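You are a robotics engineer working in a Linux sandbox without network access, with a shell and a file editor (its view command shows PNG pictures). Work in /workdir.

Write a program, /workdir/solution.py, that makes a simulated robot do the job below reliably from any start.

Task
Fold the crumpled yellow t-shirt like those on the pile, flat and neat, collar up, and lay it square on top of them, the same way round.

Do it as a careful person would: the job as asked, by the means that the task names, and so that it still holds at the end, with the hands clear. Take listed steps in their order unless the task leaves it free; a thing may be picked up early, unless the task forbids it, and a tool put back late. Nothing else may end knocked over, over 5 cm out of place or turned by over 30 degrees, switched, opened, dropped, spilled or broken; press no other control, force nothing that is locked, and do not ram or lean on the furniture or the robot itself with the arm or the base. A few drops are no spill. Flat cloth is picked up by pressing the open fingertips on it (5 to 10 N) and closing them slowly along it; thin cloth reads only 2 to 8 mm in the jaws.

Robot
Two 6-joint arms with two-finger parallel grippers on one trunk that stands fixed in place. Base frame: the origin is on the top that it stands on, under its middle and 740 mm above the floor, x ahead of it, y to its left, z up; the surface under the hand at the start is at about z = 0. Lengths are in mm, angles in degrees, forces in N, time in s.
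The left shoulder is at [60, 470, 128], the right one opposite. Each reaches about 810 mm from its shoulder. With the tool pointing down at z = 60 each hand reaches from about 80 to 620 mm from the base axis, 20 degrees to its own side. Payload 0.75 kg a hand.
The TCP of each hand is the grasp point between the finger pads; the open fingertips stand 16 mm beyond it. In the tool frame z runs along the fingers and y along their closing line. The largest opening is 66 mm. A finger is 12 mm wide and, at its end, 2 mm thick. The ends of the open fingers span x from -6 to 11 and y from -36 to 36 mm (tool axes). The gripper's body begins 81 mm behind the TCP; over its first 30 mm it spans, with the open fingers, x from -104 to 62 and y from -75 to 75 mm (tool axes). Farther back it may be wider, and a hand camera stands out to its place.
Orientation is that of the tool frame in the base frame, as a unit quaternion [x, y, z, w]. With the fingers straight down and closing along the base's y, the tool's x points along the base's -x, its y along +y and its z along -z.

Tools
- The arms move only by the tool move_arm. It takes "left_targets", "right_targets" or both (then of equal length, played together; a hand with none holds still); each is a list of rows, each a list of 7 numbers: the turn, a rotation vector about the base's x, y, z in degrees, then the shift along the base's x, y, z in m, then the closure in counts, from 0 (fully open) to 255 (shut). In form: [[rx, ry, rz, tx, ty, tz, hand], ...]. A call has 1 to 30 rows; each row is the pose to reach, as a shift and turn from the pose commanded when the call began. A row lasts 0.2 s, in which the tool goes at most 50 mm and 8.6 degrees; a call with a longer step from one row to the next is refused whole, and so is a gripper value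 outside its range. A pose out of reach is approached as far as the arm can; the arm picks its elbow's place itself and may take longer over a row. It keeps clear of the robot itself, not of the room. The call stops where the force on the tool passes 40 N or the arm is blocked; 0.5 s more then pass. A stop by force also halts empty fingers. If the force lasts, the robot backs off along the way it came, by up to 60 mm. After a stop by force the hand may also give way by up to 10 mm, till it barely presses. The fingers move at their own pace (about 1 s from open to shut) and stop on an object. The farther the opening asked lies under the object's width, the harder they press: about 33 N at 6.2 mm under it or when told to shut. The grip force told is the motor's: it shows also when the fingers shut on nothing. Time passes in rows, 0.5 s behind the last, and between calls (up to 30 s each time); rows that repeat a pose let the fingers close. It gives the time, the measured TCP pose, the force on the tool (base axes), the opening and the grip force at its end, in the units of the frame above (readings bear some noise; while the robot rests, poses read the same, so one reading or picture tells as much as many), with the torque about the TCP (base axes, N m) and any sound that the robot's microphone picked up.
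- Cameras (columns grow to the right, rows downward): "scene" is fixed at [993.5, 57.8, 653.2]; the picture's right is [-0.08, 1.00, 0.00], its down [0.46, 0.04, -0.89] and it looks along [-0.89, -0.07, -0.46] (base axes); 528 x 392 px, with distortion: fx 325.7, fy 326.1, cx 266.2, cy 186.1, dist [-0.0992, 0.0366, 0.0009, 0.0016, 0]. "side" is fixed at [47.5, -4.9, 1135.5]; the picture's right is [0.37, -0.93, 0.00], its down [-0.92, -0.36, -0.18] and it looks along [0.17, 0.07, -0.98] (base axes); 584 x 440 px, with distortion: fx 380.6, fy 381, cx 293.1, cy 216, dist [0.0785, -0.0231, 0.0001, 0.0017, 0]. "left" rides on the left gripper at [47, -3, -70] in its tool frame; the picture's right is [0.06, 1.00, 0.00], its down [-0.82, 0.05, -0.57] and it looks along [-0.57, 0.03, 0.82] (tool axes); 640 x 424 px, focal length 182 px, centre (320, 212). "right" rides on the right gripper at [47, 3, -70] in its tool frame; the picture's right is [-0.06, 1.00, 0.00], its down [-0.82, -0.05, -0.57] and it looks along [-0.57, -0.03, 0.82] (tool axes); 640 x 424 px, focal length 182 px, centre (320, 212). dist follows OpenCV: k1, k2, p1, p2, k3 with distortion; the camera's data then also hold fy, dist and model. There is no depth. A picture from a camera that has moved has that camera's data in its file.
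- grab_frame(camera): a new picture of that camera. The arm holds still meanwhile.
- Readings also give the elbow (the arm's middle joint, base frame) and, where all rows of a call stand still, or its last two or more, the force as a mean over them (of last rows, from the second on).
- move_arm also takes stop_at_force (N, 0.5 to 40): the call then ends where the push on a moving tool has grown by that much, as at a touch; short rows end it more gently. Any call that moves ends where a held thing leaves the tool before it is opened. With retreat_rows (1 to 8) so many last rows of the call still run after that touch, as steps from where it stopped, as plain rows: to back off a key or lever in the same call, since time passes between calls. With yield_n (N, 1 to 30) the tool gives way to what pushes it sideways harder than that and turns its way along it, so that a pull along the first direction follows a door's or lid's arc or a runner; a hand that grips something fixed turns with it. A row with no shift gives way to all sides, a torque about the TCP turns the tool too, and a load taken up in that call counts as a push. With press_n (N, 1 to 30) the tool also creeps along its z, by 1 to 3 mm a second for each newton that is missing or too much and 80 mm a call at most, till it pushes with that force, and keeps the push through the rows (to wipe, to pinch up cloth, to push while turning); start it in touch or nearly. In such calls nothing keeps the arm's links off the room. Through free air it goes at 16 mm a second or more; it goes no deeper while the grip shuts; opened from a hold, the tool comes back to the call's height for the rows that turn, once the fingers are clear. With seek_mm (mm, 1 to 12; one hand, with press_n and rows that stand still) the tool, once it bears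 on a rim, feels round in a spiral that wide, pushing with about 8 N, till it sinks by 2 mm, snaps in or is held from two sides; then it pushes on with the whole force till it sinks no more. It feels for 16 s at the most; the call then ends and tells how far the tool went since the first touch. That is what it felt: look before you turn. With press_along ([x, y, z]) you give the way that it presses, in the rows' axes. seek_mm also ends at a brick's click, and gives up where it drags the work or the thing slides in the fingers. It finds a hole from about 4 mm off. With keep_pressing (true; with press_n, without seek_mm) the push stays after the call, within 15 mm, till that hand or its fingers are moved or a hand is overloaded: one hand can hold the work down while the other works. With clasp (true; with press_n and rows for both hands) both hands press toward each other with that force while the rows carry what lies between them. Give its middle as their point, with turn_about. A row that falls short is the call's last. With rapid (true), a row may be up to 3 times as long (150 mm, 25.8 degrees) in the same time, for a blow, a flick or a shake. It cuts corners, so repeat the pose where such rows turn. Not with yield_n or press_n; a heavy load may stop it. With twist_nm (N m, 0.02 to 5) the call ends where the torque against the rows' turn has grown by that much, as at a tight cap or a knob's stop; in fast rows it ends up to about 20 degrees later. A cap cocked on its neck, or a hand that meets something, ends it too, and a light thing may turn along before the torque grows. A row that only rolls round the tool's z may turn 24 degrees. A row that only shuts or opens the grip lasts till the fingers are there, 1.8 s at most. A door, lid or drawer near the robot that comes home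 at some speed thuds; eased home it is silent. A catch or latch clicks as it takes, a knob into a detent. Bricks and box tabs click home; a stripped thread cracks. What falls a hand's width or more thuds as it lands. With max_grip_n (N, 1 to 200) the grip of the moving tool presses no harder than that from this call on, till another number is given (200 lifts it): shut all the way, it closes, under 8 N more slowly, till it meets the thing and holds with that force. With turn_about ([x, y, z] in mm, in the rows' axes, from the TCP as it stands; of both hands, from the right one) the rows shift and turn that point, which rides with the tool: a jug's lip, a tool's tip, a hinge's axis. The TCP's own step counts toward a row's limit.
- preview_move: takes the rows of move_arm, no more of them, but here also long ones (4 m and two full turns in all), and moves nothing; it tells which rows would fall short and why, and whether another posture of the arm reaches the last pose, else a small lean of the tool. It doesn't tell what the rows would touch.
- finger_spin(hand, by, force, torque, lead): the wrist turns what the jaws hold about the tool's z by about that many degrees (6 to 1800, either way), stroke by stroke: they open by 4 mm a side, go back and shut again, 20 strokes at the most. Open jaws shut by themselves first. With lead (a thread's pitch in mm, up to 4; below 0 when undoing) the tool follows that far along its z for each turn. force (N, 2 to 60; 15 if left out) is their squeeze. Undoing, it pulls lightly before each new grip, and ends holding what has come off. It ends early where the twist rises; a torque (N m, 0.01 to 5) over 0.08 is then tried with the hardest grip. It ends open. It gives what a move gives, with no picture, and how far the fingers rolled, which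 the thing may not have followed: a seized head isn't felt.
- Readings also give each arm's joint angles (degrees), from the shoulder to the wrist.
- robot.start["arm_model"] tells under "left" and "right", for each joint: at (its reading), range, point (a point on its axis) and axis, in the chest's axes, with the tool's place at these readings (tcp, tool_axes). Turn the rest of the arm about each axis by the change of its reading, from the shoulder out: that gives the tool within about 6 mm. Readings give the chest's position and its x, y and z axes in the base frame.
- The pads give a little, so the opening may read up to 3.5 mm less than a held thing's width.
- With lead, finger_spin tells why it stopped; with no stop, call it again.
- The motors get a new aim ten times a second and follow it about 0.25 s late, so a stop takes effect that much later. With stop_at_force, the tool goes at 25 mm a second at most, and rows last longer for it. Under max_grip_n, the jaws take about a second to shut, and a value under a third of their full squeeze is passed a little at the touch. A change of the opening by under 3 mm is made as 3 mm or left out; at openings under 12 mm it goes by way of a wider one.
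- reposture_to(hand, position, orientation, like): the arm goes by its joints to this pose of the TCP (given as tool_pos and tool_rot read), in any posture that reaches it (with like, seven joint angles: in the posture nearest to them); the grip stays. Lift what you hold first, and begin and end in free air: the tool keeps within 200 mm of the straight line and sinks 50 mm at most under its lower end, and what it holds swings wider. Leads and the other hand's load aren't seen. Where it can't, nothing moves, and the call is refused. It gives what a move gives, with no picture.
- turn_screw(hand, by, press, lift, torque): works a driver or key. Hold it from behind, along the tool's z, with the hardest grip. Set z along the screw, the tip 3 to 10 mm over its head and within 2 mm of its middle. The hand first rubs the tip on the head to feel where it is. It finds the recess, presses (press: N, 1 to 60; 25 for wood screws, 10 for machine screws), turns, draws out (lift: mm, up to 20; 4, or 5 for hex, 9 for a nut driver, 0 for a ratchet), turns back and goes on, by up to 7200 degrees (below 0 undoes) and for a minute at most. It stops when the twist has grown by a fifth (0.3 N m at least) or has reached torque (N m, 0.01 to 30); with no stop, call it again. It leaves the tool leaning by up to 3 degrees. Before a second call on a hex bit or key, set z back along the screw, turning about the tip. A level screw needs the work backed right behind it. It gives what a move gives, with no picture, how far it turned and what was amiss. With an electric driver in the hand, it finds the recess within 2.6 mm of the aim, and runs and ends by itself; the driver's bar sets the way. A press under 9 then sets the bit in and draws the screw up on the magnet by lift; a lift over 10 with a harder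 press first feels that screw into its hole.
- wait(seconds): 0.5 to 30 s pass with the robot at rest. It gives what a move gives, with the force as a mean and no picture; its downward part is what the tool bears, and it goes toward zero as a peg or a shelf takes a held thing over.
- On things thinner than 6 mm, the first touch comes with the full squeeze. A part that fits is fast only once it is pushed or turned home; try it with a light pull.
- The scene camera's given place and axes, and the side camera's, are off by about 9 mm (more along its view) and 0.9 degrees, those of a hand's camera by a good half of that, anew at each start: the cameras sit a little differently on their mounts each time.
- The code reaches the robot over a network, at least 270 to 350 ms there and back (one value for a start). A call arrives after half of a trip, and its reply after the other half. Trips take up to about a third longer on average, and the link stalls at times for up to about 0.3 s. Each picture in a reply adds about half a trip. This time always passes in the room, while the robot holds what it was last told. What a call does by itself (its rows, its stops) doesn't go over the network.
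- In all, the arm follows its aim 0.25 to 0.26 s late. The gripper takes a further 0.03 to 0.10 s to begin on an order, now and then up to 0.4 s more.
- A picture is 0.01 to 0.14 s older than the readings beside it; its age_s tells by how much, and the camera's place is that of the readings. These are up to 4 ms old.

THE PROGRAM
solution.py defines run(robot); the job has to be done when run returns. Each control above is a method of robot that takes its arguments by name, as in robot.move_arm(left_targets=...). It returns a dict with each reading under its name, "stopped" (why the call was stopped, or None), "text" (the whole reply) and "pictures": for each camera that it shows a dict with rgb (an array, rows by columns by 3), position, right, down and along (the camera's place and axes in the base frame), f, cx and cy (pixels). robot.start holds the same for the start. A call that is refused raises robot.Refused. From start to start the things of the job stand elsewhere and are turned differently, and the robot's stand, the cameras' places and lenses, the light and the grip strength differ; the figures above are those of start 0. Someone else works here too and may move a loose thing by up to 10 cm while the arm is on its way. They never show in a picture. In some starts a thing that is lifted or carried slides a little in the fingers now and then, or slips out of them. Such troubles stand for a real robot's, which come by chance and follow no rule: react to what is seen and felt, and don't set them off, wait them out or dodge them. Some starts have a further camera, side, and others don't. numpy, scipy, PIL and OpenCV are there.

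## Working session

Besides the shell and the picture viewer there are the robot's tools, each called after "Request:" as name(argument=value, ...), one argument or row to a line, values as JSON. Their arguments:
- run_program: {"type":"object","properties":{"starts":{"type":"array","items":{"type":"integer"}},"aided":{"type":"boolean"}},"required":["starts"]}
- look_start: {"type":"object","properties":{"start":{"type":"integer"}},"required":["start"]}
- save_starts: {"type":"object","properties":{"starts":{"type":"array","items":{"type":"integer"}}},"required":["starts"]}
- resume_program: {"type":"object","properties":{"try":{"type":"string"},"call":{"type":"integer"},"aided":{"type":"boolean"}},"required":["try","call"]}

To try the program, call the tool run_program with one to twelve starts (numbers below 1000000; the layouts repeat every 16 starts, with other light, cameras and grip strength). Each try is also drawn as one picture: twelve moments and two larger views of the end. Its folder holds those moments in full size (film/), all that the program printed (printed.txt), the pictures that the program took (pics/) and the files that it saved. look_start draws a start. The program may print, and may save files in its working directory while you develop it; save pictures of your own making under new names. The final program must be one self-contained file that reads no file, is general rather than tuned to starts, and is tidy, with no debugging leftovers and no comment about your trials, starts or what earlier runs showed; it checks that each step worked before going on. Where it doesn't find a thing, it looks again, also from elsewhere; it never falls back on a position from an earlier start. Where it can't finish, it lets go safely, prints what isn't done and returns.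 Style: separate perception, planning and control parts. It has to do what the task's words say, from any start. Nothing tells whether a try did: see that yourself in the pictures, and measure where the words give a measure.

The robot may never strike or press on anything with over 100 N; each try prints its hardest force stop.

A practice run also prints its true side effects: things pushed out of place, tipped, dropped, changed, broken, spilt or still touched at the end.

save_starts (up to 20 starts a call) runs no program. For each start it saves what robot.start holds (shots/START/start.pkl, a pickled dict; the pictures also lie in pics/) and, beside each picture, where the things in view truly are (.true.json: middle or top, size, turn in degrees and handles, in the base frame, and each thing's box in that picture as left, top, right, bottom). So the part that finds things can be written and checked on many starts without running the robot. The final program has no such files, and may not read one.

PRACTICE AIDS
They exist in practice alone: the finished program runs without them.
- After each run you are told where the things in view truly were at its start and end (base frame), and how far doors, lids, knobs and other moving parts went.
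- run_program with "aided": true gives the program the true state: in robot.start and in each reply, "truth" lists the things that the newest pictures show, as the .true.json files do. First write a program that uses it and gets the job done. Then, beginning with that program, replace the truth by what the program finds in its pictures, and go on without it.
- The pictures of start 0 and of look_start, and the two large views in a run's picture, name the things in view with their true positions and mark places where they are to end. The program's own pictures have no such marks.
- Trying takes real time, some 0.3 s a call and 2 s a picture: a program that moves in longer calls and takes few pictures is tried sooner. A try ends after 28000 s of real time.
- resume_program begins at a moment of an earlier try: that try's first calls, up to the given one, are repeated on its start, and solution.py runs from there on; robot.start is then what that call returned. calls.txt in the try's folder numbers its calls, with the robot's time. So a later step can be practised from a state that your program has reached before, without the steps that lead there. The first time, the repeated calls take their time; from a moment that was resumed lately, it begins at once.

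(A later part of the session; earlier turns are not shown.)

```bash
cd /workdir; cat src/a_head.py src/b_see.py
```

```text
"""Folds the crumpled yellow t-shirt and lays it on the pile of folded ones.

The shirt is hung from a corner, opened out between the two hands and draped flat by its hem. Its
sides are tucked under, and the strip is lifted at its middle and laid, doubled, on the pile.
Every stage is checked in a picture, and a shirt that comes out badly is spread and folded anew.

Lengths are in mm and angles in degrees, in the robot's base frame.
"""

from collections import namedtuple
from contextlib import suppress
from functools import partial
from itertools import permutations, zip_longest

import cv2
import numpy as np
from scipy import ndimage
from scipy.optimize import least_squares
from scipy.spatial.distance import cdist
from scipy.spatial.transform import Rotation

LEFT, RIGHT = "left", "right"
HANDS = (LEFT, RIGHT)
SIDE = {LEFT: 1, RIGHT: -1}


class Setback(Exception):
    """A step did not go as planned."""


def unit(degrees):
    return np.array([np.cos(np.radians(degrees)), np.sin(np.radians(degrees))])


def heading(vector):
    return float(np.degrees(np.arctan2(vector[1], vector[0])))


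def wrap(degrees, period=360):
    return (degrees + period / 2) % period - period / 2


def length(vectors):
    return np.linalg.norm(vectors, axis=-1)


class Frame:
    """A place on the table: v runs along the heading axis, u to the left of it."""

    def __init__(self, origin, axis):
        self.origin, self.axis = np.asarray(origin, float), axis
        self.basis = np.array([unit(axis + 90), unit(axis)])

    def at(self, u, v):
        return self.origin + np.stack(np.broadcast_arrays(u, v), axis=-1) @ self.basis

    def local(self, points):
        return (points - self.origin) @ self.basis.T

    def side(self, hand):
        """Sign of u on a hand's side."""
        return np.sign(self.basis[0, 1]) * SIDE[hand]


# ======================================================================================
# Perception: the table as seen from above
# ======================================================================================

CELL = 2.0
GRID_ORIGIN, GRID_SHAPE = np.array([-100.0, -620.0]), (380, 650)
GRID = GRID_ORIGIN + CELL * np.stack(np.indices(GRID_SHAPE), axis=-1)
BASE_PLATES, PLATE_RADIUS = np.array([[60.0, 470], [60.0, -470]]), 103.0


def disc(radius):
    cells = int(round(radius / CELL))
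    return (np.hypot(*np.ogrid[-cells:cells + 1, -cells:cells + 1]) <= cells + 0.3).astype(np.uint8)


def grown(mask, radius):
    return cv2.dilate(mask.astype(np.uint8), disc(radius)) > 0


def shrunk(mask, radius):
    return cv2.erode(mask.astype(np.uint8), disc(radius)) > 0


def area(mask):
    return mask.sum() * CELL ** 2


def distances(mask):
    """How far each cell is from a mask."""
    return CELL * ndimage.distance_transform_edt(~mask)


def largest(mask):
    labels, _ = ndimage.label(mask)
    return labels == 1 + np.argmax(np.bincount(labels.ravel(), minlength=2)[1:])


def filled(points):
    """Mask of the cells inside the convex hull of some points."""
    mask = np.zeros(GRID_SHAPE, np.uint8)
    if len(points):
        cells = np.round((np.asarray(points) - GRID_ORIGIN) / CELL).astype(np.int32)
        cv2.fillConvexPoly(mask, cv2.convexHull(cells[:, ::-1].copy()), 1)
    return mask > 0


def sample(image, points):
    """Values of a top view at points of the table."""
    cells = (np.asarray(points)[..., :2] - GRID_ORIGIN) / CELL
    return ndimage.map_coordinates(image, np.moveaxis(cells, -1, 0), output=float, order=1, mode="nearest")


def outline(mask):
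    """Evenly spaced points round a mask."""
    contours, _ = cv2.findContours(mask.astype(np.uint8), cv2.RETR_EXTERNAL, cv2.CHAIN_APPROX_NONE)
    points = GRID_ORIGIN + CELL * max(contours, key=len)[:, 0, ::-1]
    points = ndimage.gaussian_filter1d(points, 1.0, axis=0, mode="wrap")
    closed = np.r_[points, points[:1]]
    along = np.r_[0, np.cumsum(length(np.diff(closed, axis=0)))]
    return np.transpose([np.interp(np.arange(0, along[-1], CELL), along, column) for column in closed.T])


class Photo:
    """A picture, with a correction (turn, shift) of its camera's stated mounting."""

    def __init__(self, picture):
        self.data = picture
        self.correction = np.zeros(6)

    def position(self):
        return np.asarray(self.data["position"]) + self.correction[3:]

    def project(self, points, correction):
        data = self.data
        axes = Rotation.from_rotvec(correction[:3], degrees=True).apply([data["right"], data["down"], data["along"]])
        seen = (points - np.asarray(data["position"]) - correction[3:]) @ axes.T
        x, y = np.moveaxis(seen[..., :2] / np.maximum(seen[..., 2:], 1.0), -1, 0)
        k1, k2, p1, p2, k3 = data.get("dist", np.zeros(5))
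        r2 = np.minimum(x * x + y * y, 1.5)
        gain = 1 + r2 * (k1 + r2 * (k2 + r2 * k3))
        x, y = x * gain + 2 * p1 * x * y + p2 * (r2 + 2 * x * x), y * gain + p1 * (r2 + 2 * y * y) + 2 * p2 * x * y
        return np.stack([data["cx"] + data["f"] * x, data["cy"] + data.get("fy", data["f"]) * y], axis=-1)

    def laid_out(self, height):
        """The picture laid out on a level plane; black where the camera does not look."""
        pixels = self.project(np.dstack([GRID, np.full(GRID_SHAPE, height)]), self.correction).astype(np.float32)
        return cv2.remap(self.data["rgb"], pixels[..., 0], pixels[..., 1], cv2.INTER_LINEAR).astype(np.float32)

    def calibrate(self):
        """Corrects a fixed camera's mounting until the arms' octagonal base plates appear where they are."""
        marks = np.array([[*centre + (50, -50 * np.sign(centre[1])), 4.0] for centre in BASE_PLATES])
        for reach, step in ((40, 2.0), (5, 0.5)):
            brightness = self.laid_out(4.0).mean(axis=2)
            shifts = [plate_shift(brightness, centre, reach, step) for centre in BASE_PLATES]
            found = [index for index, shift in enumerate(shifts) if shift is not None]
            if not found:
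                return
            pixels = self.project(np.array([marks[index] + (*shifts[index], 0) for index in found]), self.correction)
            self.correction = least_squares(
                lambda trial: np.r_[3 * (self.project(marks[found], trial) - pixels).ravel(),
                                    trial / (0.55, 0.55, 0.55, 5, 5, 9)], self.correction).x


def plate_shift(brightness, centre, reach, step):
    """How far from its place a dark base plate appears, or None if too little of it shows."""
    sides = np.array([unit(-np.sign(centre[1]) * angle) for angle in (0, 45, 90, 135)])
    normals = np.repeat(sides, 12, axis=0)
    offsets = np.tile(np.linspace(-33, 33, 12), len(sides))[:, None]
    edge = centre + PLATE_RADIUS * normals + offsets * (normals[:, ::-1] * (1, -1))
    span = np.arange(-reach, reach + step, step)
    shifts = np.stack(np.meshgrid(span, span), axis=-1).reshape(-1, 1, 2)
    outer, inner = (sample(brightness, edge + shifts + gap * normals) for gap in (2.5, -2.5))
    contrast = np.clip((outer - inner) / (outer + inner + 1), -0.1, 0.6) * (inner > 12)
    best = np.argmax(contrast.sum(axis=1))
    clear_sides = (contrast[best].reshape(len(sides), -1) > 0.1).sum(axis=1) >= 4
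    return shifts[best, 0] if clear_sides.sum() >= 2 else None


class TopView:
    """Colours of a photo laid out at a height, measured against the table's so that the light does not matter."""

    TABLE_MIDDLE = filled([(180, -140), (610, -140), (610, 520), (180, 520)])

    def __init__(self, photo, height):
        self.rgb = photo.laid_out(height)
        self.seen = shrunk(self.rgb.sum(axis=2) > 0, 4)
        logs = np.log(cv2.GaussianBlur(self.rgb, (0, 0), 0.7) + 4)
        features = np.dstack([logs[..., 0] - logs[..., 1], logs[..., 2] - logs[..., 1], logs[..., 1]])
        table = features[self.seen & self.TABLE_MIDDLE]
        if not len(table):
            raise Setback("the table is not in view")
        table = table[(table[:, 1] > np.percentile(table[:, 1], 75) - 0.3)
                      & (table[:, 2] > np.percentile(table[:, 2], 75) - 0.6)]
        red, blue, self.light = np.moveaxis(features - np.median(table, axis=0), -1, 0)
        seed = self.seen & (blue < -0.5) & (red < -0.26 * blue) & (red > -0.15)
        self.yellow = self.seen & grown(shrunk(seed, 2), 6) & (blue < -0.33) & (red < 0.06 - 0.3 * blue)
        self.wood = self.seen & (np.abs(red) < 0.08) & (np.abs(blue) < 0.13)
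        self.red = self.seen & (red > 0.3) & (red > -0.7 * blue)
        self.blue = self.seen & (red < -0.22) & (blue > 0.05) & (self.light > -0.5)
        self.green = self.seen & (red < -0.08) & (blue < 0.02) & (self.light < -0.25)
        self.dark = self.seen & (self.light < -0.4) & (blue > 0.0) & (red < 0.1) & ~self.blue

    def fabric(self, colour):
        """The plain fabric of the largest shirt of a colour."""
        return getattr(self, colour) & largest(grown(shrunk(getattr(self, colour), 2), 12))

    def garment(self, colour):
        """That shirt with its print."""
        fabric = self.fabric(colour)
        cool = shrunk(self.blue | self.green, 2) & filled(GRID[fabric])
        printed = grown(cool | shrunk(self.red, 2) & grown(cool, 50), 10) & shrunk(filled(GRID[fabric]), 2)
        return largest(ndimage.binary_fill_holes(shrunk(grown(fabric | printed, 2), 2)))


class Room:
    """What the hands must keep off: the wall behind the table and the things that stand on the table."""

    WALL_HEIGHT, THING_HEIGHT = 240.0, 100.0

    def __init__(self, view=None):
        self.obstacles = []
        if view is None:
            return
        x = GRID[..., 0]
        table = filled(GRID[largest(shrunk(view.wood & (view.light > -0.7), 6))])
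        shades = np.median(view.light[:, table.any(axis=0)], axis=1)
        wall = x[np.argmin(np.gradient(shades) * (x[:, 0] > x[table].max() - 50)), 0]
        things = table & ~view.wood & ~view.dark & ~grown(view.garment("yellow"), 14) & ~grown(view.garment("red"), 30)
        things = grown(shrunk(things & (x > PLATE_RADIUS + BASE_PLATES[0, 0]), 16), 16)
        self.obstacles = [(distances(mask), height)
                          for mask, height in ((x > wall, self.WALL_HEIGHT), (things, self.THING_HEIGHT)) if mask.any()]

    def distance(self, points):
        """How far points are from the nearest obstacle."""
        nearest = np.full(points.shape[:-1], np.inf)
        for aside, height in self.obstacles:
            nearest = np.minimum(nearest, np.hypot(sample(aside, points), np.maximum(points[..., 2] - height, 0)))
        return nearest
```

```bash
cd /workdir; cat src/c_shape.py src/d_arm.py
```

```text
# ======================================================================================
# Perception: shirts
# ======================================================================================

# The shirt's pattern: u runs across from its middle line, v along from its hem.
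HALF_WIDTH, SHIRT_LENGTH, COLLAR_PEAK = 156.0, 424.0, 50.0


def neckline(u):
    """How far the pattern's top edge lies beyond the collar's two peaks."""
    return np.where(np.abs(u) < COLLAR_PEAK, 12 * ((u / COLLAR_PEAK) ** 2 - 1), -0.55 * (np.abs(u) - COLLAR_PEAK))


class Spot:
    """A place on the cloth's edge, the heading into the cloth, and the share of a disc round it that is cloth."""

    def __init__(self, place, inward, share=0.5):
        self.place, self.inward, self.share = np.asarray(place, float), inward, share

    def inset(self, depth):
        return self.place + depth * unit(self.inward)


class Shirt:
    """A shirt's shape in a top view."""

    CORNER_RADIUS = 32

    def __init__(self, view, colour):
        self.view, self.mask = view, view.garment(colour)
        if area(self.mask) < 8000:
            raise Setback(f"the {colour} shirt is not in view")
        self.points, self.border = GRID[self.mask], outline(self.mask)

    def corner_at(self, place):
        near = self.points[length(self.points - place) < self.CORNER_RADIUS]
        return Spot(place, heading(near.mean(axis=0) - place), len(near) / disc(self.CORNER_RADIUS).sum())

    def corners(self):
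        """The tips of the outline."""
        kernel = disc(self.CORNER_RADIUS).astype(np.float32)
        share = sample(cv2.filter2D(self.mask.astype(np.float32), -1, kernel / kernel.sum()), self.border)
        tips = (share == ndimage.minimum_filter1d(share, 31, mode="wrap")) & (share < max(0.42, share.min() + 0.02))
        return [self.corner_at(place) for place in self.border[tips]]

    def corners_off_collar(self):
        """The tips without the collar's peaks, between which the outline dips as the neckline does."""
        corners, outside = self.corners(), distances(self.mask)
        peaks = [first for first, second in permutations(corners, 2)
                 if abs(length(first.place - second.place) - 2 * COLLAR_PEAK) < 14
                 and 4 < sample(outside, [(first.place + second.place) / 2])[0] < 16]
        return [corner for corner in corners if corner not in peaks]

    def cut(self, frame, axis, where):
        local = frame.local(self.points)
        line = local[np.abs(local[:, 1 - axis] - where) <= 4, axis]
        if len(line) < 6:
            raise Setback("the shirt is not where it was laid")
        return np.percentile(line, [0.5, 99.5]) + (-1, 1)

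    def sides(self, frame, v):
        """Least and greatest u of the cloth at a v."""
        return self.cut(frame, 0, v)

    def ends(self, frame, u):
        """Least and greatest v of the cloth at a u."""
        return self.cut(frame, 1, u)

    def squared(self, frame, first, last):
        """The frame set along the middle of the cloth's sides over a stretch of v, and on its near end."""
        places = np.linspace(first, last, 12)
        for _ in range(2):
            slope, offset = np.polyfit(places, [self.sides(frame, v).mean() for v in places], 1)
            frame = Frame(frame.at(offset, 0), frame.axis + np.degrees(np.arctan(slope)))
        return Frame(frame.at(0, np.median([self.ends(frame, u)[0] for u in range(-45, 46, 15)])), frame.axis)

    def collar_heading(self):
        """Heading from the print's blue band past its green mountain to the collar; None if they do not show."""
        band = largest(shrunk(self.view.blue & self.mask, 2))
        if area(band) < 300:
            return None
        points, mountain = GRID[band], self.view.green & self.mask & grown(band, 40)
        across = np.linalg.eigh(np.cov(points.T))[1][:, 0]
        ahead = GRID[mountain if mountain.any() else self.mask].mean(axis=0) - points.mean(axis=0)
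        return heading(across * np.sign(across @ ahead))

    def shows_print(self):
        return area(shrunk((self.view.red | self.view.blue | self.view.green) & shrunk(self.mask, 6), 2)) > 600

    def neck(self, frame, side=0):
        """Where the neckline fits the cloth's far end: midway between the collar's peaks, or the peak on one side."""
        border, places = frame.local(self.border), np.arange(-170.0, 171, 2)
        border = border[border[:, 1] > border[:, 1].max() - 110]
        far = np.array([border[np.abs(border[:, 0] - u) < 1.5, 1].max(initial=-999) for u in places])
        fits = []
        for middle in places[np.abs(places) < 50]:
            near = np.abs(places - middle - 54 * side) <= (44 if side else 72)
            u = places[near] - middle
            for slope in np.linspace(-0.3, 0.3, 21):
                rest = far[near] - neckline(u) - slope * (u - side * COLLAR_PEAK)
                level = np.median(rest)
                fits.append((np.minimum(np.abs(rest - level), 8).mean(), middle + side * COLLAR_PEAK, level))
        misfit, u, v = min(fits)
        if misfit > 3.4:
            raise Setback("the collar does not show at the shirt's far end")
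        return np.array([u, v])

    def is_hem(self, first, second):
        """Whether the edge between two points, the first on the left, is straight and has a row of stitches."""
        half = length(first - second) / 2
        frame = Frame((first + second) / 2, heading(first - second) - 90)
        across, depths = np.linspace(30 - half, half - 30, 40), np.arange(-30.0, 70)
        across = across[sample(grown(self.view.dark, 8).astype(np.float32), frame.at(across, 5)) < 0.5]
        cloth = sample(self.mask.astype(np.float32), frame.at(across[:, None], depths)) > 0.5
        if len(across) < 20 or cloth[:, 50:].mean() < 0.95 or cloth[:, :10].mean() > 0.05:
            return False
        edge = depths[np.argmax(cloth, axis=1)]
        smooth = np.polyval(np.polyfit(across, edge, 2), across)
        shades = sample(self.view.light, frame.at(across[:, None], smooth[:, None] + np.arange(4, 31)))
        shades = np.median(shades, axis=0)
        stitches = max(min(shades[:row - 2].max(), shades[row + 5:].max()) - shades[row] for row in range(5, 13))
        return np.percentile(np.abs(edge - smooth), 95) < 3.5 and stitches > 0.02

    def hem(self):
        """The two corners of the hem, or None."""
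        pairs = [(first, second) for first, second in permutations(self.corners(), 2)
                 if 278 < length(first.place - second.place) < 335 and self.is_hem(first.place, second.place)]
        return min(pairs, key=lambda pair: pair[0].share + pair[1].share, default=None)

    def far_corners(self, frame):
        local = frame.local(self.points)
        far = local[:, 1] > local[:, 1].max() - 110
        return [self.corner_at(self.points[far][np.argmax(local[far] @ (side, 1))]) for side in (-1, 1)]

    def rolled_hem(self, frame):
        """The far corners of a shirt draped from the frame's origin, if it ends straight and body-wide; or None."""
        if frame.local(self.points)[:, 1].max() < 265:
            return None
        sides = np.array([self.sides(frame, v) for v in (150, 200, 250)])
        if np.abs(np.ptp(sides, axis=1) - 2 * HALF_WIDTH + 12).max() > 36:
            return None
        ends = [self.ends(frame, sides.mean() + u)[1] for u in (-100, 0, 100)]
        return self.far_corners(frame) if min(ends) > 265 and np.ptp(ends) < 55 else None


class Packet:
    """A folded shirt on the pile: its frame lies in its middle and points to its collar."""

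    def __init__(self, shirt, top):
        self.shirt, self.top = shirt, top
        axis = shirt.collar_heading()
        if axis is None:
            raise Setback("the print does not show on top of the pile")
        frame = Frame(shirt.points.mean(axis=0), axis)
        reach = 0.3 * np.ptp(frame.local(shirt.points)[:, 1])
        frame = shirt.squared(frame, -reach, reach)
        low, high = np.percentile(frame.local(shirt.points), [0.2, 99.8], axis=0)
        self.frame, self.size = Frame(frame.at(*(low + high) / 2), frame.axis), high - low + CELL

    def covers(self, place, margin):
        return bool(np.all(np.abs(self.frame.local(place)) < self.size / 2 + margin))


def top_of_pile(overview, closeup, colour):
    """The packet of a colour, from a fixed camera that shows some of it and a hand's camera right above it.

    The hand's camera is turned, and the packet raised, until the fabric's edges agree in both pictures."""
    far, near = TopView(overview, 0.0), TopView(closeup, 0.0).fabric(colour)
    edge = far.fabric(colour)
    edge = GRID[grown(edge, 2) & ~shrunk(edge, 2) & shrunk(far.seen, 8)]
    if area(near) < 8000 or not len(edge):
        raise Setback(f"the {colour} shirt does not show on the pile")
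    outside = cv2.GaussianBlur(distances(near) - distances(~near), (0, 0), 1)
    eye, lens = overview.position(), closeup.position()

    def misfit(guess):
        points = eye + (np.c_[edge, np.zeros(len(edge))] - eye) * (1 - guess[3] / eye[2])
        rays = Rotation.from_rotvec(guess[:3], degrees=True).inv().apply(points - lens)
        return np.r_[sample(outside, lens - rays * lens[2] / rays[:, 2:]), guess[:3]]

    fit = least_squares(misfit, np.zeros(4), x_scale=(1, 1, 1, 10))
    fit = least_squares(misfit, fit.x, x_scale=(1, 1, 1, 10), loss="soft_l1", f_scale=2)
    if np.median(np.abs(fit.fun)) > 4:
        raise Setback(f"the two pictures of the {colour} shirt do not agree")
    closeup.correction[:3] = fit.x[:3]
    # The outline lies about half a folded shirt's thickness under the top.
    return Packet(Shirt(TopView(closeup, fit.x[3] + 4), colour), top=fit.x[3] + 14)


def open_fingertips(rgb):
    """Pixels of the left and the right fingertip in a hand's picture of the yellow shirt."""
    rgb = cv2.GaussianBlur(rgb.astype(np.float32), (0, 0), 1)
    most, least = rgb.max(axis=2), rgb.min(axis=2)
    middle = rgb.shape[1] // 2
    cloth = np.percentile(most[160:215, middle - 40:middle + 40], 75)
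    grey = (most < 0.5 * cloth) & (most - least < 0.12 * cloth)
    tips = []
    for side in (-1, 1):
        finger = np.zeros_like(grey)
        finger[140:240, middle + side * 70 - 45:middle + side * 70 + 45] = True
        finger = grown(largest(shrunk(finger & grey, 4)), 4)
        if finger.sum() < 300:
            return None
        finger &= most < np.percentile(most[finger], 75) + 0.1 * cloth
        rows, columns = np.nonzero(grown(largest(shrunk(finger, 2)), 2))
        foremost = np.argsort(rows + side * columns)[:12]
        tips.append((columns[foremost].mean(), rows[foremost].mean()))
    return np.array(tips)


def band_edge(rgb, side):
    """How far from midway between the open fingertips, towards one side of the picture, the print's blue band begins.

    None if it does not show."""
    tips = open_fingertips(rgb)
    if tips is None:
        return None
    across, places = np.diff(tips, axis=0)[0] / (OPEN + 2), np.arange(-30, 32, 0.5)
    found = []
    for ahead in range(-2, 15):
        pixels = tips.mean(axis=0) + side * places[:, None] * across + ahead * across[::-1] * (-1, 1)
        red, _, blue = (ndimage.map_coordinates(colour, pixels.T[::-1], output=float, order=1)
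                        for colour in np.moveaxis(rgb, -1, 0))
        hue = ndimage.gaussian_filter1d((blue - red) / (blue + red + 1), 1.5)
        yellow, bluest = np.median(hue[:30]), np.max(hue * (blue > 0.3 * red.max()) - (blue <= 0.3 * red.max()))
        edge = np.argmax(hue > (yellow + bluest) / 2)
        if edge > 6 and bluest > yellow + 0.25 and blue[edge:edge + 10].min() > 0.25 * red.max():
            found.append((ahead, places[edge]))
    return np.polyfit(*np.transpose(found[:8]), 1)[1] if len(found) >= 5 else None


class Eyes:
    """Takes the pictures. A fixed camera is calibrated by its first one."""

    def __init__(self, robot):
        self.robot = robot
        self.fixed = [name for name in ("side", "scene") if name in robot.start["pictures"]]
        self.corrections = {}

    def photo(self, name):
        photo = Photo(self.robot.grab_frame(camera=name)["pictures"][name])
        if name in self.corrections:
            photo.correction = self.corrections[name]
        elif name in self.fixed:
            photo.calibrate()
            self.corrections[name] = photo.correction
        return photo

    def search(self, colour, height):
        """The first photo that shows a shirt of a colour, and the shirt in it."""
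        for name in (*self.fixed, *HANDS):
            try:
                photo = self.photo(name)
                return photo, Shirt(TopView(photo, height), colour)
            except Setback:
                continue
        raise Setback(f"no camera shows the {colour} shirt")

    def shirt(self, height=4.0):
        return self.search("yellow", height)[1]


# ======================================================================================
# Planning: how the arms can stand
# ======================================================================================
# A hand's state is (x, y, z, yaw, lean x, lean y, opening): the place of its fingertips, the
# heading across which they close, and how far and which way they are swung out of the vertical.

PLACE, YAW, LEAN, OPENING = slice(0, 3), 3, slice(4, 6), 6
SHOULDER = {LEFT: np.array([60.0, 470, 128]), RIGHT: np.array([60.0, -470, 128])}
UPPER_ARM, FOREARM, WRIST_TO_TCP, WRIST_REACH = 306.0, 300.0, 200.0, 594.0
TIP, OPEN, POST_RADIUS = 16.0, 66.0, 18.0
# Balls (x, y, z, radius) that cover a gripper, in its tool frame.
HAND_BALLS = np.array([[0, 0, -12, 22], [0, 0, -55, 36], [0, 42, -100, 38], [0, -42, -100, 38],
                       [-70, 0, -102, 33], [30, 0, -95, 36], [0, 0, -150, 42], [0, 0, -200, 45.0]])
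BALL_RADII = np.r_[HAND_BALLS[:, 3], [38.0] * 6]
MARGIN = 20.0
LEAN_CHANGES = np.array([(x, y) for x in range(-90, 91, 5) for y in range(-90, 91, 5) if np.hypot(x, y) <= 90])


def bearing(hand, point):
    """Heading from a hand's shoulder to a point."""
    return heading(np.asarray(point)[:2] - SHOULDER[hand][:2])


def tip_offset(axes, opening):
    """From the TCP to the middle of the fingertips, at the height of their lowest edge."""
    offset = TIP * axes[..., 2] + 2.5 * axes[..., 0]
    offset[..., 2] -= 8.5 * np.abs(axes[..., 2, 0]) + opening / 2 * np.abs(axes[..., 2, 1])
    return offset


def attitude(axes, near):
    """Yaw, near a heading, and lean of a hand with these tool axes."""
    lean = heading([-axes[2, 2], length(axes[:2, 2])]) * unit(heading(axes[:, 2]))
    closing = Rotation.from_rotvec([-lean[1], lean[0], 0], degrees=True).apply(axes[:, 1])
    return near + wrap(heading(closing) - 90 - near), lean


def turned(hand, state, yaw=0.0, pitch=0.0, roll=0.0):
    """Yaw and lean of a hand that is turned from a state: about the vertical, about the level line across
    which it closes (the finger on its +y side goes up), and about its closing line (it tilts farther)."""
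    turn = Rotation.from_euler("ZXY", [state[YAW] + yaw, pitch, -roll], degrees=True)
    turn = turn * Rotation.from_euler("z", -state[YAW], degrees=True)
    return attitude((turn * Stances(hand, state).rotation[0]).as_matrix(), state[YAW])


class Stances:
    """Poses of one arm for a number of hand states."""

    def __init__(self, hand, states):
        self.states = states = np.atleast_2d(states)
        swing = Rotation.from_rotvec(np.c_[states[:, 5], -states[:, 4], np.zeros(len(states))], degrees=True)
        self.rotation = swing * Rotation.from_euler("ZY", np.c_[states[:, YAW], [180] * len(states)], degrees=True)
        axes = self.rotation.as_matrix()
        fingers = axes[..., 2]
        self.tcp = states[:, PLACE] - tip_offset(axes, states[:, OPENING])
        wrist = self.tcp - WRIST_TO_TCP * fingers - SHOULDER[hand]
        span, out = length(wrist), length(wrist[:, :2])
        stoop = np.arctan2(out, wrist[:, 2]) - np.arccos(
            np.clip((UPPER_ARM ** 2 + span ** 2 - FOREARM ** 2) / (2 * UPPER_ARM * span), -1, 1))
        ahead = wrist[:, :2] / out[:, None]
        elbow = UPPER_ARM * np.c_[ahead * np.sin(stoop)[:, None], np.cos(stoop)]
        forearm = (wrist - elbow) / FOREARM
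        under = np.c_[ahead * forearm[:, 2:], -(ahead * forearm[:, :2]).sum(1)]
        along, down, aside = ((fingers * axis).sum(1) for axis in (forearm, under, np.cross(forearm, under)))
        self.reachable = ((span <= WRIST_REACH) & (out > 90) & (ahead[:, 0] > -0.15) & (stoop < np.radians(78))
                          & (along > np.cos(np.radians(118))) & (down + 0.5 * np.abs(aside) > 0.08))
        gripper = self.tcp[:, None] + np.einsum("nij,bj->nbi", axes, HAND_BALLS[:, :3])
        self.balls = np.concatenate([gripper, SHOULDER[hand] + np.linspace(elbow, wrist, 6, False, axis=1)], axis=1)

    def clear(self, room):
        """Which of them keep off the table and the room, and in front of the camera post."""
        from_post = np.hypot(np.maximum(self.balls[..., 0], 0), self.balls[..., 1])
        return (((from_post - BALL_RADII).min(1) > POST_RADIUS + MARGIN)
                & ((room.distance(self.balls) - BALL_RADII).min(1) > MARGIN)
                & ((self.balls[:, 1:, 2] - BALL_RADII[1:]).min(1) > 6))


def gaps(first, second):
    """Least gap between two arms, for each pairing of their sets of balls."""
    distances = cdist(first.reshape(-1, 3), second.reshape(-1, 3)).reshape(*first.shape[:2], *second.shape[:2])
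    return (distances - BALL_RADII[:, None, None] - BALL_RADII).min(axis=(1, 3))


def cheapest(offers, resting, room):
    """Of the offered {hand: (states, costs)}, the cheapest that the arms can take together."""
    balls = {hand: Stances(hand, state).balls for hand, state in resting.items()}
    costs, states = {hand: np.zeros(1) for hand in resting}, {}
    for hand, (offered, cost) in offers.items():
        stances = Stances(hand, offered)
        good = np.nonzero(stances.reachable & stances.clear(room))[0]
        if not len(good):
            raise Setback(f"the {hand} hand cannot reach {np.round(offered[0, PLACE])}")
        good = good[np.argsort(cost[good])]
        balls[hand], costs[hand], states[hand] = stances.balls[good], cost[good], offered[good]
    for count in (1, 40, 200):
        total = costs[LEFT][:count, None] + costs[RIGHT][:count]
        total[gaps(balls[LEFT][:count], balls[RIGHT][:count]) < MARGIN] = np.inf
        if np.isfinite(total.min()):
            best = dict(zip(HANDS, np.unravel_index(np.argmin(total), total.shape)))
            return {hand: states[hand][best[hand]] for hand in offers}
    raise Setback("the hands would get in each other's way")


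def leaning(wanted, before, resting, room):
    """The wanted states, leaned as far as reach and clearance demand."""
    offers = {}
    for hand, state in wanted.items():
        states = np.tile(state, (len(LEAN_CHANGES), 1))
        states[:, LEAN] += LEAN_CHANGES
        offers[hand] = states, length(LEAN_CHANGES) ** 2 + 3 * length(states[:, LEAN] - before[hand][LEAN])
    return cheapest(offers, resting, room)


def pinch_offers(hand, point, closing, opening, strictness, tilt):
    """States in which both fingertips touch down at a point, near a closing heading and a tilt, with their costs."""
    ahead = bearing(hand, point)
    yaws, tilts = (grid.ravel() for grid in np.meshgrid(closing - 90 + np.arange(0, 360, 5), np.arange(-28, 53, 4)))
    yaws = ahead + wrap(yaws - ahead)
    states = np.c_[np.tile(point, (len(yaws), 1)), yaws, tilts[:, None] * unit(yaws).T, [opening] * len(yaws)]
    costs = strictness * wrap(yaws + 90 - closing, 180) ** 2 + (tilts - tilt) ** 2 + 0.12 * (yaws - ahead) ** 2
    within = np.abs(yaws - ahead) <= 120
    return states[within], costs[within]
```

```bash
cd /workdir; cat src/e_plan.py src/f_ctl.py
```

```text
# ======================================================================================
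# Planning: where to take the shirt and how to move it
# ======================================================================================

class Goal:
    """A waypoint of one hand's fingertips; what is left out stays as it is."""

    def __init__(self, place=(None,) * 3, yaw=None, lean=(None,) * 2, opening=None, rows=1):
        self.values = [*place, yaw, *lean, opening]
        self.rows = rows

    def after(self, state, trim):
        """The state at this waypoint; the trim is added to the place that it gives."""
        return np.array([old if new is None else new + extra
                         for old, new, extra in zip_longest(state, self.values, trim, fillvalue=0)], float)


# A pinch: how far inside the edge, how wide, how far under the surface it aims, the least thickness that
# it should catch, how much its direction matters, how much farther in it is tried the next time, and
# how far each hand is best tilted.
Pinch = namedtuple("Pinch", "inset opening depth least strictness creep tilts", defaults=[{LEFT: 0, RIGHT: 0}])
HEAP_PINCH = Pinch(inset=8, opening=30, depth=3, least=0.7, strictness=1.0, creep=10)
CORNER_PINCH = Pinch(inset=12, opening=34, depth=3, least=0.7, strictness=0.6, creep=10)
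PILE_PINCH = Pinch(inset=30, opening=30, depth=-8, least=0.7, strictness=0.3, creep=8)
HEM_PINCH = Pinch(inset=0, opening=34, depth=5, least=0.7, strictness=0.2, creep=6)
FOLD_PINCH = Pinch(inset=20, opening=44, depth=5, least=2.6, strictness=2.0, creep=0)
CREASE_PINCH = Pinch(inset=0, opening=66, depth=9, least=5.2, strictness=20.0, creep=0, tilts={LEFT: 42.5, RIGHT: 28})

# A drape: the hands end on the frame's origin, coming from so far along it, with so much cloth hanging.
Drape = namedtuple("Drape", "frame travel hang landing")
OPENING_DRAPE = Drape(Frame((495, 115), 180), travel=337, hang=338, landing=14)

PARK = {LEFT: (300, 540, 220), RIGHT: (300, -540, 220)}
TABLE_MIDDLE = np.array([320.0, 100])
STRETCH, TUCK_LEAN, FLARE, TAPER, ROLL_IN = 18.0, 25.0, 14.0, 3.0, 7.0
STRIP_THICKNESS = 4.5
BAND_TO_CREASE, FIRST_TOUCH, FLAP_HOLD, LEAST_SPAN, LIFT, SKID = 30.0, 13.0, 53.0, 56.0, 15.0, 3.0
TAUT = 0
# Routes of the crease over the pile: way to go, height, and the hands' pitch and roll. The doubled strip
# hangs before the pile, comes down on it from the collar's end on, and has its ridge brushed down.
HANGING = [(255, 228, 35, 12)]
LANDING = [[(252, 195, 30, 12)], [(212, 180, 22, 12)], [(135, 117, 8, 5)], [(57, 54, -5, 0)], [(42, 42, -8, 0), (23, 20, -10, 0)]]
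PEELING = [(50, 64, -5, 0), (125, 145, 8, 5), (185, 228, 28, 12), *HANGING]
BRUSHING = [(10, 23, -12, 0), (-11, 26, -15, 0), (-11, 80, -15, 0), (130, 130, 0, 0)]


def flat_drape(pile):
    """The drape that lays the shirt out for folding: beside the pile, its collar away from the robot."""
    bed = Frame((106, np.clip(pile.shirt.points[:, 1].max() + HALF_WIDTH + 50, 20, 110)), 13)
    return Drape(bed, travel=432, hang=410, landing=8)


def lookout_path(place):
    """To where the right hand's camera looks down on a place."""
    return [Goal((place[0] + 15, place[1], 340), 0, (-15, 0), OPEN)]


def corners_to_hang_by(shirt, turn_over):
    """Sharp corners on the left come first; those on the right turn the shirt over."""
    if turn_over:
        return sorted(shirt.corners(), key=lambda corner: corner.place[1])
    return sorted(shirt.corners(), key=lambda corner: corner.share + 0.0012 * length(corner.place - SHOULDER[LEFT][:2]))


def corners_to_open_by(shirt, hold):
    """The corners far from where the shirt hung. That on the collar's side comes first, for it is the other sleeve."""
    collar = shirt.collar_heading()
    pull = np.zeros(2) if collar is None else 0.6 * unit(collar)
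    corners = [corner for corner in shirt.corners() if length(corner.place - hold) > 400]
    return sorted(corners, key=lambda corner: -length(corner.place - hold) - corner.place @ pull)


def corners_to_change_to(shirt, holds):
    """(hand, corner) for the corners that hung low; sharp ones far from the other hand's hold come first."""
    merits = {}
    for corner in shirt.corners_off_collar():
        depth = OPENING_DRAPE.frame.local(corner.place)[1]
        for hand, other in permutations(HANDS) if depth > 130 else ():
            merits[hand, corner] = length(corner.place - holds[other]) + 0.3 * depth - 500 * corner.share
    return sorted(merits, key=merits.get, reverse=True)


def hem_spots(hem):
    """Where each hand takes the hem."""
    left, right = sorted(hem, key=lambda corner: -corner.place[1])
    inward = heading(left.place - right.place) - 90
    inward += 180 * (unit(inward) @ (unit(left.inward) + unit(right.inward)) < 0)
    return {LEFT: Spot(left.inset(16), inward), RIGHT: Spot(right.inset(16), inward)}


def hanging_paths(start):
    """The left hand lets the shirt hang free, then lays it in a line across the table."""
    top = np.array([370, -10, 570])
    rise = [Goal(start + (0, 0, 20)), Goal((*(0.6 * start + 0.4 * top)[:2], 280), bearing(LEFT, start), (0, 0)),
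            Goal(top, bearing(LEFT, top))]
    return rise, [Goal((370, -15, 510)), Goal((350, 260, 280), -45), Goal((335, 480, 80)), Goal((330, 540, 25))]


def draping_paths(drape, states, span, yaws=None):
    """Both hands raise the cloth between them, then lower it while they move away from where it lands."""
    frame, top = drape.frame, drape.hang + 55
    left, right = states[LEFT][:2], states[RIGHT][:2]
    turn = wrap(frame.axis + 90 - heading(left - right), 180)
    halfway = Frame(((left + right) / 2 + frame.at(0, drape.travel)) / 2, frame.axis - turn / 2)
    rise, fall = {}, {}
    for hand in HANDS:
        u = frame.side(hand) * span / 2
        yaw = yaws[hand] if yaws else 0.8 * bearing(hand, frame.at(u, drape.travel / 2))
        rise[hand] = [Goal((*halfway.at(0.96 * u, 0), 0.68 * top), (yaw + states[hand][YAW]) / 2, (0, 0)),
                      Goal((*frame.at(u, drape.travel), top), yaw)]
        fall[hand] = [Goal((*frame.at(u, share * drape.travel), height))
                      for share, height in ((1, drape.hang + 15), (0.8, 0.9 * drape.hang), (0.12, 60), (0, drape.landing))]
    return rise, fall


def flat_frame(shirt, bed):
    """The frame of a shirt that lies flat: from the middle of its hem to that of its collar."""
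    frame = shirt.squared(bed, 30, 120)
    hem, neck = frame.at(shirt.sides(frame, 45).mean(), 0), bed.at(*shirt.neck(bed))
    if length(neck - hem) < SHIRT_LENGTH - 50 or abs(np.ptp(shirt.sides(frame, 100)) - 2 * HALF_WIDTH) > 35:
        raise Setback("the shirt does not lie flat")
    return Frame(hem, heading(neck - hem))


def fold_line(shirt, frame, side, half_width, first):
    """For tucking one side under: the spots that the hands take, where they end, and the way to the middle."""
    far, near = np.sort(side * shirt.sides(frame, 45))
    beyond = HALF_WIDTH if first else half_width + ROLL_IN - TAPER + 3
    half_width += ROLL_IN * first
    at_hem = side * ((near - HALF_WIDTH) + (far + beyond)) / 2 + side * (half_width - TAPER)
    at_shoulder = shirt.neck(frame, side)[0] + side * (half_width - COLLAR_PEAK)
    hem = frame.at(at_hem, shirt.ends(frame, at_hem)[0])
    shoulder = frame.at(at_shoulder, shirt.ends(frame, at_shoulder)[1])
    start = 0 if first else shirt.ends(frame, -50 * side)[0]
    if not first:
        at_shoulder = side * max(side * at_shoulder, np.min(side * shirt.sides(frame, 340)) + 2 * half_width + ROLL_IN)
    line = Frame(frame.at(at_hem, start), heading(frame.at(at_shoulder, SHIRT_LENGTH) - frame.at(at_hem, 0)))
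    reach = SHIRT_LENGTH + neckline(half_width) + STRETCH
    spots = {RIGHT: Spot(hem, line.axis), LEFT: Spot(shoulder, line.axis + 180)}
    ends = {RIGHT: line.at(0, FOLD_PINCH.inset), LEFT: line.at(0, reach - FOLD_PINCH.inset)}
    return spots, ends, -side * line.basis[0]


def tucking_paths(ends, inward, states):
    """The fold line is lifted until the flap hangs, then brought back low, so that the flap is left underneath."""
    lift, lay = {}, {}
    for hand, end in ends.items():
        lift[hand] = [Goal((*end + inset * inward, height)) for inset, height in ((25, 55), (100, 125), (185, 165))]
        lay[hand] = [Goal((*end + inset * inward, height), lean=states[hand][LEAN] + share * TUCK_LEAN * inward)
                     for inset, height, share in ((190, 118, 0), (135, 108, 0), (95, 44, 0.5), (36, 38, 1), (0, 8, 1))]
    return lift, lay


def strip_faults(shirt, frame, pile):
    """What is amiss with the shirt once both sides are tucked under."""
    neck = shirt.neck(frame)
    sides = np.array([shirt.sides(frame, v) for v in np.linspace(25, neck[1] - 50, 12)])
    return [fault for fault, found in (
        ("the strip is not as wide as it should be", abs(np.median(np.ptp(sides, axis=1)) + FLARE - pile.size[0]) > 22),
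        ("the strip's sides are not straight", np.abs(sides - np.median(sides, axis=0)).max() > 16),
        ("the collar is not in the strip's middle", abs(neck[0]) > 18)) if found]


def crease_spots(shirt, frame, pile):
    """Where the hands take the strip: far enough in to hold its flaps, and a pile's length from the collar."""
    v = shirt.neck(frame)[1] - pile.size[1] - 9
    sides = shirt.sides(frame, v)
    half = max(np.ptp(sides) / 2 - FLAP_HOLD, LEAST_SPAN / 2)
    return {hand: Spot(frame.at(sides.mean() + SIDE[hand] * half, v), frame.axis - 90 * SIDE[hand]) for hand in HANDS}


def carrying_paths(route, bed, top, grip, axis):
    """Paths of the strip's crease, taken in the grip's states from a strip along the axis, to the bed's origin.

    The hands keep their places and attitudes towards each other, but for pulling the crease taut."""
    held = Frame((grip[LEFT][:2] + grip[RIGHT][:2]) / 2, axis)
    paths = {}
    for hand, state in grip.items():
        u, v = held.local(state[:2]) + (TAUT * SIDE[hand], 0)
        paths[hand] = [Goal((*bed.at(u, v + to_go), top + state[2] - LIFT + height),
                            *turned(hand, state, wrap(bed.axis - axis), SIDE[hand] * pitch, roll))
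                       for to_go, height, pitch, roll in route]
    return paths


def better_bed(bed, shirt, pile):
    """The bed turned and shifted so that the shirt's collar end will come down on the pile's; None if it has."""
    aside = np.mean([shirt.sides(pile.frame, v) for v in (45, 55, 65)])
    beyond = np.median([shirt.ends(pile.frame, aside + u)[1] for u in range(-40, 41, 10)]) - pile.size[1] / 2
    if abs(aside) < 7 and abs(beyond) < 10:
        return None
    return Frame(bed.at(0, -np.clip(beyond, -15, 15)), bed.axis - np.clip(heading([pile.size[1], aside]), -9, 9))


def packet_faults(packet, pile):
    """What is amiss with the folded shirt on the pile."""
    shirt, frame = packet.shirt, packet.frame
    bounds = np.percentile(pile.frame.local(shirt.points), [0.2, 99.8], axis=0)
    return [fault for fault, found in (
        ("the shirt is not the pile's size", np.abs(packet.size - pile.size - 6).max() > 23),
        ("the shirt's edges are off the pile's", np.abs(np.abs(bounds) - pile.size / 2 - 3).max() > 22),
        ("the shirt lies askew", abs(wrap(frame.axis - pile.frame.axis)) > 8),
        ("the shirt is not square", area(shirt.mask) < 0.85 * np.prod(packet.size)),
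        ("the collar is not in the middle", abs(shirt.neck(frame)[0]) > 18)) if found]


def lowering_paths(places):
    """Whatever hangs from the hands is carried to the middle of the table and lowered there."""
    shift = TABLE_MIDDLE - np.mean(list(places.values()), axis=0)[:2]
    return {hand: [Goal((None, None, max(place[2], 420))), Goal((*place[:2] + shift, None)), Goal((None, None, 50))]
            for hand, place in places.items()}


# ======================================================================================
# Control: the hands
# ======================================================================================

ROW_SHIFT, ROW_TURN, MAX_ROWS = 49.0, 8.4, 30


def rows_along(route, pace, least):
    """Evenly timed rows along a route of {hand: state}, none longer than the pace allows."""
    states = {hand: np.array([stop[hand] for stop in route]) for hand in route[0]}
    effort = np.zeros(len(route) - 1)
    for hand in states:
        stances = Stances(hand, states[hand])
        turns = np.degrees((stances.rotation[1:] * stances.rotation[:-1].inv()).magnitude())
        effort = np.max([effort, length(np.diff(stances.tcp, axis=0)) / ROW_SHIFT, turns / ROW_TURN], axis=0)
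    effort = np.r_[0, np.cumsum(effort / pace + 1e-6)]
    count = max(least, int(np.ceil(1.02 * effort[-1])))
    return [{hand: np.array([np.interp(done, effort, column) for column in states[hand].T]) for hand in states}
            for done in np.linspace(0, effort[-1], count + 1)[1:]]


class Hands:
    """Moves the two hands along fingertip paths.

    It keeps each hand's wanted state and its commanded one, which leans as far as the arm needs."""

    def __init__(self, robot):
        self.robot, self.reply, self.room = robot, robot.start, Room()
        self.wanted, self.state = {}, {}
        for hand in HANDS:
            self.adopt_reading(hand, 0.0 if self.reply[f"{hand}_finger_force"] > 5 else min(OPEN, self.width(hand)))

    def width(self, hand):
        return self.reply[f"{hand}_gripper_width"]

    def holds(self, hand):
        return self.state[hand][OPENING] == 0 and self.width(hand) > 0.7

    def place(self, hand):
        """Where the fingertips were told to be."""
        return self.state[hand][PLACE].copy()

    def span(self):
        return length(self.place(LEFT)[:2] - self.place(RIGHT)[:2])

    def pose(self, hand):
        """The TCP's place and the tool's axes, as read."""
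        return np.array(self.reply[f"{hand}_tool_pos"]), Rotation.from_quat(self.reply[f"{hand}_tool_rot"]).as_matrix()

    def lag(self, hand):
        """How far the hand stands off its command."""
        return self.pose(hand)[0] - Stances(hand, self.state[hand]).tcp[0]

    def others(self, hands):
        return {hand: self.state[hand] for hand in HANDS if hand not in hands}

    def adopt_reading(self, hand, opening):
        position, axes = self.pose(hand)
        yaw, lean = attitude(axes, bearing(hand, position))
        self.wanted[hand] = self.state[hand] = np.r_[position + tip_offset(axes, opening), yaw, lean, opening]

    def move(self, paths, pace=1.0, trimmed=False, rigid=False):
        """Plays {hand: [Goal, ...]} together; raises Setback if a hand is stopped or falls short.

        A trimmed move aims off by as much as the hands now stand off their commands.
        A rigid one, for small moves about a stance that has been checked, does not lean."""
        trims = {hand: trimmed * np.clip(-self.lag(hand), -15, 15) for hand in paths}
        rows, wanted = self.plan(paths, pace, trims, rigid)
        for first in range(0, len(rows), MAX_ROWS):
            self.play(rows[first:first + MAX_ROWS], rapid=pace > 1)
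        self.wanted.update(wanted)

    def carry(self, paths, pace=1.0, trimmed=False):
        """A move at whose end its hands must still hold the shirt."""
        self.move(paths, pace, trimmed)
        for hand in paths:
            if not self.holds(hand):
                raise Setback(f"the shirt slipped from the {hand} hand")

    def plan(self, paths, pace, trims, rigid):
        """Rows of {hand: state}, and the states wanted at the end."""
        wanted, now = ({hand: states[hand] for hand in paths} for states in (self.wanted, self.state))
        rows = []
        for goals in zip_longest(*paths.values(), fillvalue=Goal()):
            ends = {hand: goal.after(wanted[hand], trims[hand]) for hand, goal in zip(paths, goals)}
            parts = 1 + int(max(length(ends[hand][PLACE] - wanted[hand][PLACE]) for hand in paths) / 60)
            route = [now]
            for share in np.arange(1, parts + 1) / parts:
                between = {hand: wanted[hand] + share * (ends[hand] - wanted[hand]) for hand in paths}
                route.append(between if rigid else leaning(between, route[-1], self.others(paths), self.room))
            rows += rows_along(route, pace, max(goal.rows for goal in goals))
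            wanted, now = ends, route[-1]
        return rows, wanted

    def play(self, rows, rapid):
        arguments = {"rapid": True} if rapid else {}
        for hand in rows[0]:
            start, stances = Stances(hand, self.state[hand]), Stances(hand, [row[hand] for row in rows])
            arguments[f"{hand}_targets"] = np.c_[
                (stances.rotation * start.rotation[0].inv()).as_rotvec(degrees=True), (stances.tcp - start.tcp) / 1000,
                np.clip(255 * (1 - stances.states[:, OPENING] / OPEN), 0, 255)].tolist()
        try:
            self.reply = self.robot.move_arm(**arguments)
        except self.robot.Refused as refusal:
            raise Setback(f"a move was refused: {refusal}")
        self.state.update(rows[-1])
        self.wanted.update(rows[-1])
        astray = [hand for hand in rows[0] if length(self.lag(hand)) > 45]
        if self.reply["stopped"] or astray:
            for hand in rows[0]:
                self.adopt_reading(hand, self.state[hand][OPENING])
            raise Setback(self.reply["stopped"] or f"the {astray[0]} hand fell short")

    def pinch_states(self, spots, pinch, floor):
        return cheapest({hand: pinch_offers(hand, np.r_[spot.inset(pinch.inset), floor + 10], spot.inward + 90,
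                                            pinch.opening, pinch.strictness, pinch.tilts[hand])
                         for hand, spot in spots.items()}, self.others(spots), self.room)

    def reaches(self, hand, spot, pinch, floor=0.0):
        try:
            return bool(self.pinch_states({hand: spot}, pinch, floor))
        except Setback:
            return False

    def approach(self, states, floor):
        """Brings the fingertips down to just above their places."""
        self.move({hand: [Goal((None, None, max(self.place(hand)[2], floor + 85))),
                          Goal((*state[:2], floor + 85), state[YAW], state[LEAN], state[OPENING]),
                          Goal((None, None, floor + 22), rows=2)] for hand, state in states.items()}, pace=2)

    def pinch(self, spots, pinch, floor=0.0):
        """Presses the open fingertips on the cloth and closes them; tries again, firmer, where they catch too little."""
        for attempt in range(3):
            states = self.pinch_states(spots, pinch, floor)
            if attempt:
                self.move({hand: [Goal(opening=pinch.opening), Goal((*state[:2], floor + 26), state[YAW], state[LEAN])]
                           for hand, state in states.items()}, pace=2)
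            else:
                self.approach(states, floor)
            aims = {hand: state[:2] - 0.8 * np.clip(self.lag(hand)[:2], -8, 8) for hand, state in states.items()}
            self.move({hand: [Goal((*aim, floor - pinch.depth), rows=2), Goal(), Goal(opening=0), Goal((*aim, floor + LIFT))]
                       for hand, aim in aims.items()}, rigid=True)
            spots = {hand: spot for hand, spot in spots.items()
                     if self.width(hand) <= pinch.least and not (attempt and self.holds(hand))}
            if not spots:
                return
            pinch = pinch._replace(inset=pinch.inset + pinch.creep, opening=min(OPEN, pinch.opening + 10),
                                   depth=pinch.depth + 4)
        raise Setback("the fingers did not catch the cloth")

    def release(self, hands=HANDS, opening=34):
        self.move({hand: [Goal(opening=opening), Goal(self.place(hand) + (0, 0, 55))] for hand in hands})

    def park(self, hands=HANDS):
        """Raises the hands, opens them and takes them out of the cameras' way."""
        paths = {}
        for hand in hands:
            place = self.place(hand)
            place[:2] += 0.15 * (PARK[hand][:2] - place[:2])
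            paths[hand] = [Goal((*place[:2], max(place[2], 150))), Goal(PARK[hand], 0, (0, 0), OPEN)]
        self.move(paths, pace=1.8)

    def put_down(self):
        """Lays down whatever the hands hold and clears the table of them, as far as they can be moved."""
        holding = {hand: self.place(hand) for hand in HANDS if self.holds(hand)}
        steps = [partial(self.park, [hand]) for hand in HANDS if hand not in holding]
        if holding:
            steps += [partial(self.move, lowering_paths(holding), 1.5), partial(self.release, holding)]
        shut = [hand for hand in HANDS if self.state[hand][OPENING] == 0 and hand not in holding]
        for step in [partial(self.release, shut)] * bool(shut) + steps + [self.park]:
            with suppress(Setback):
                step()
```

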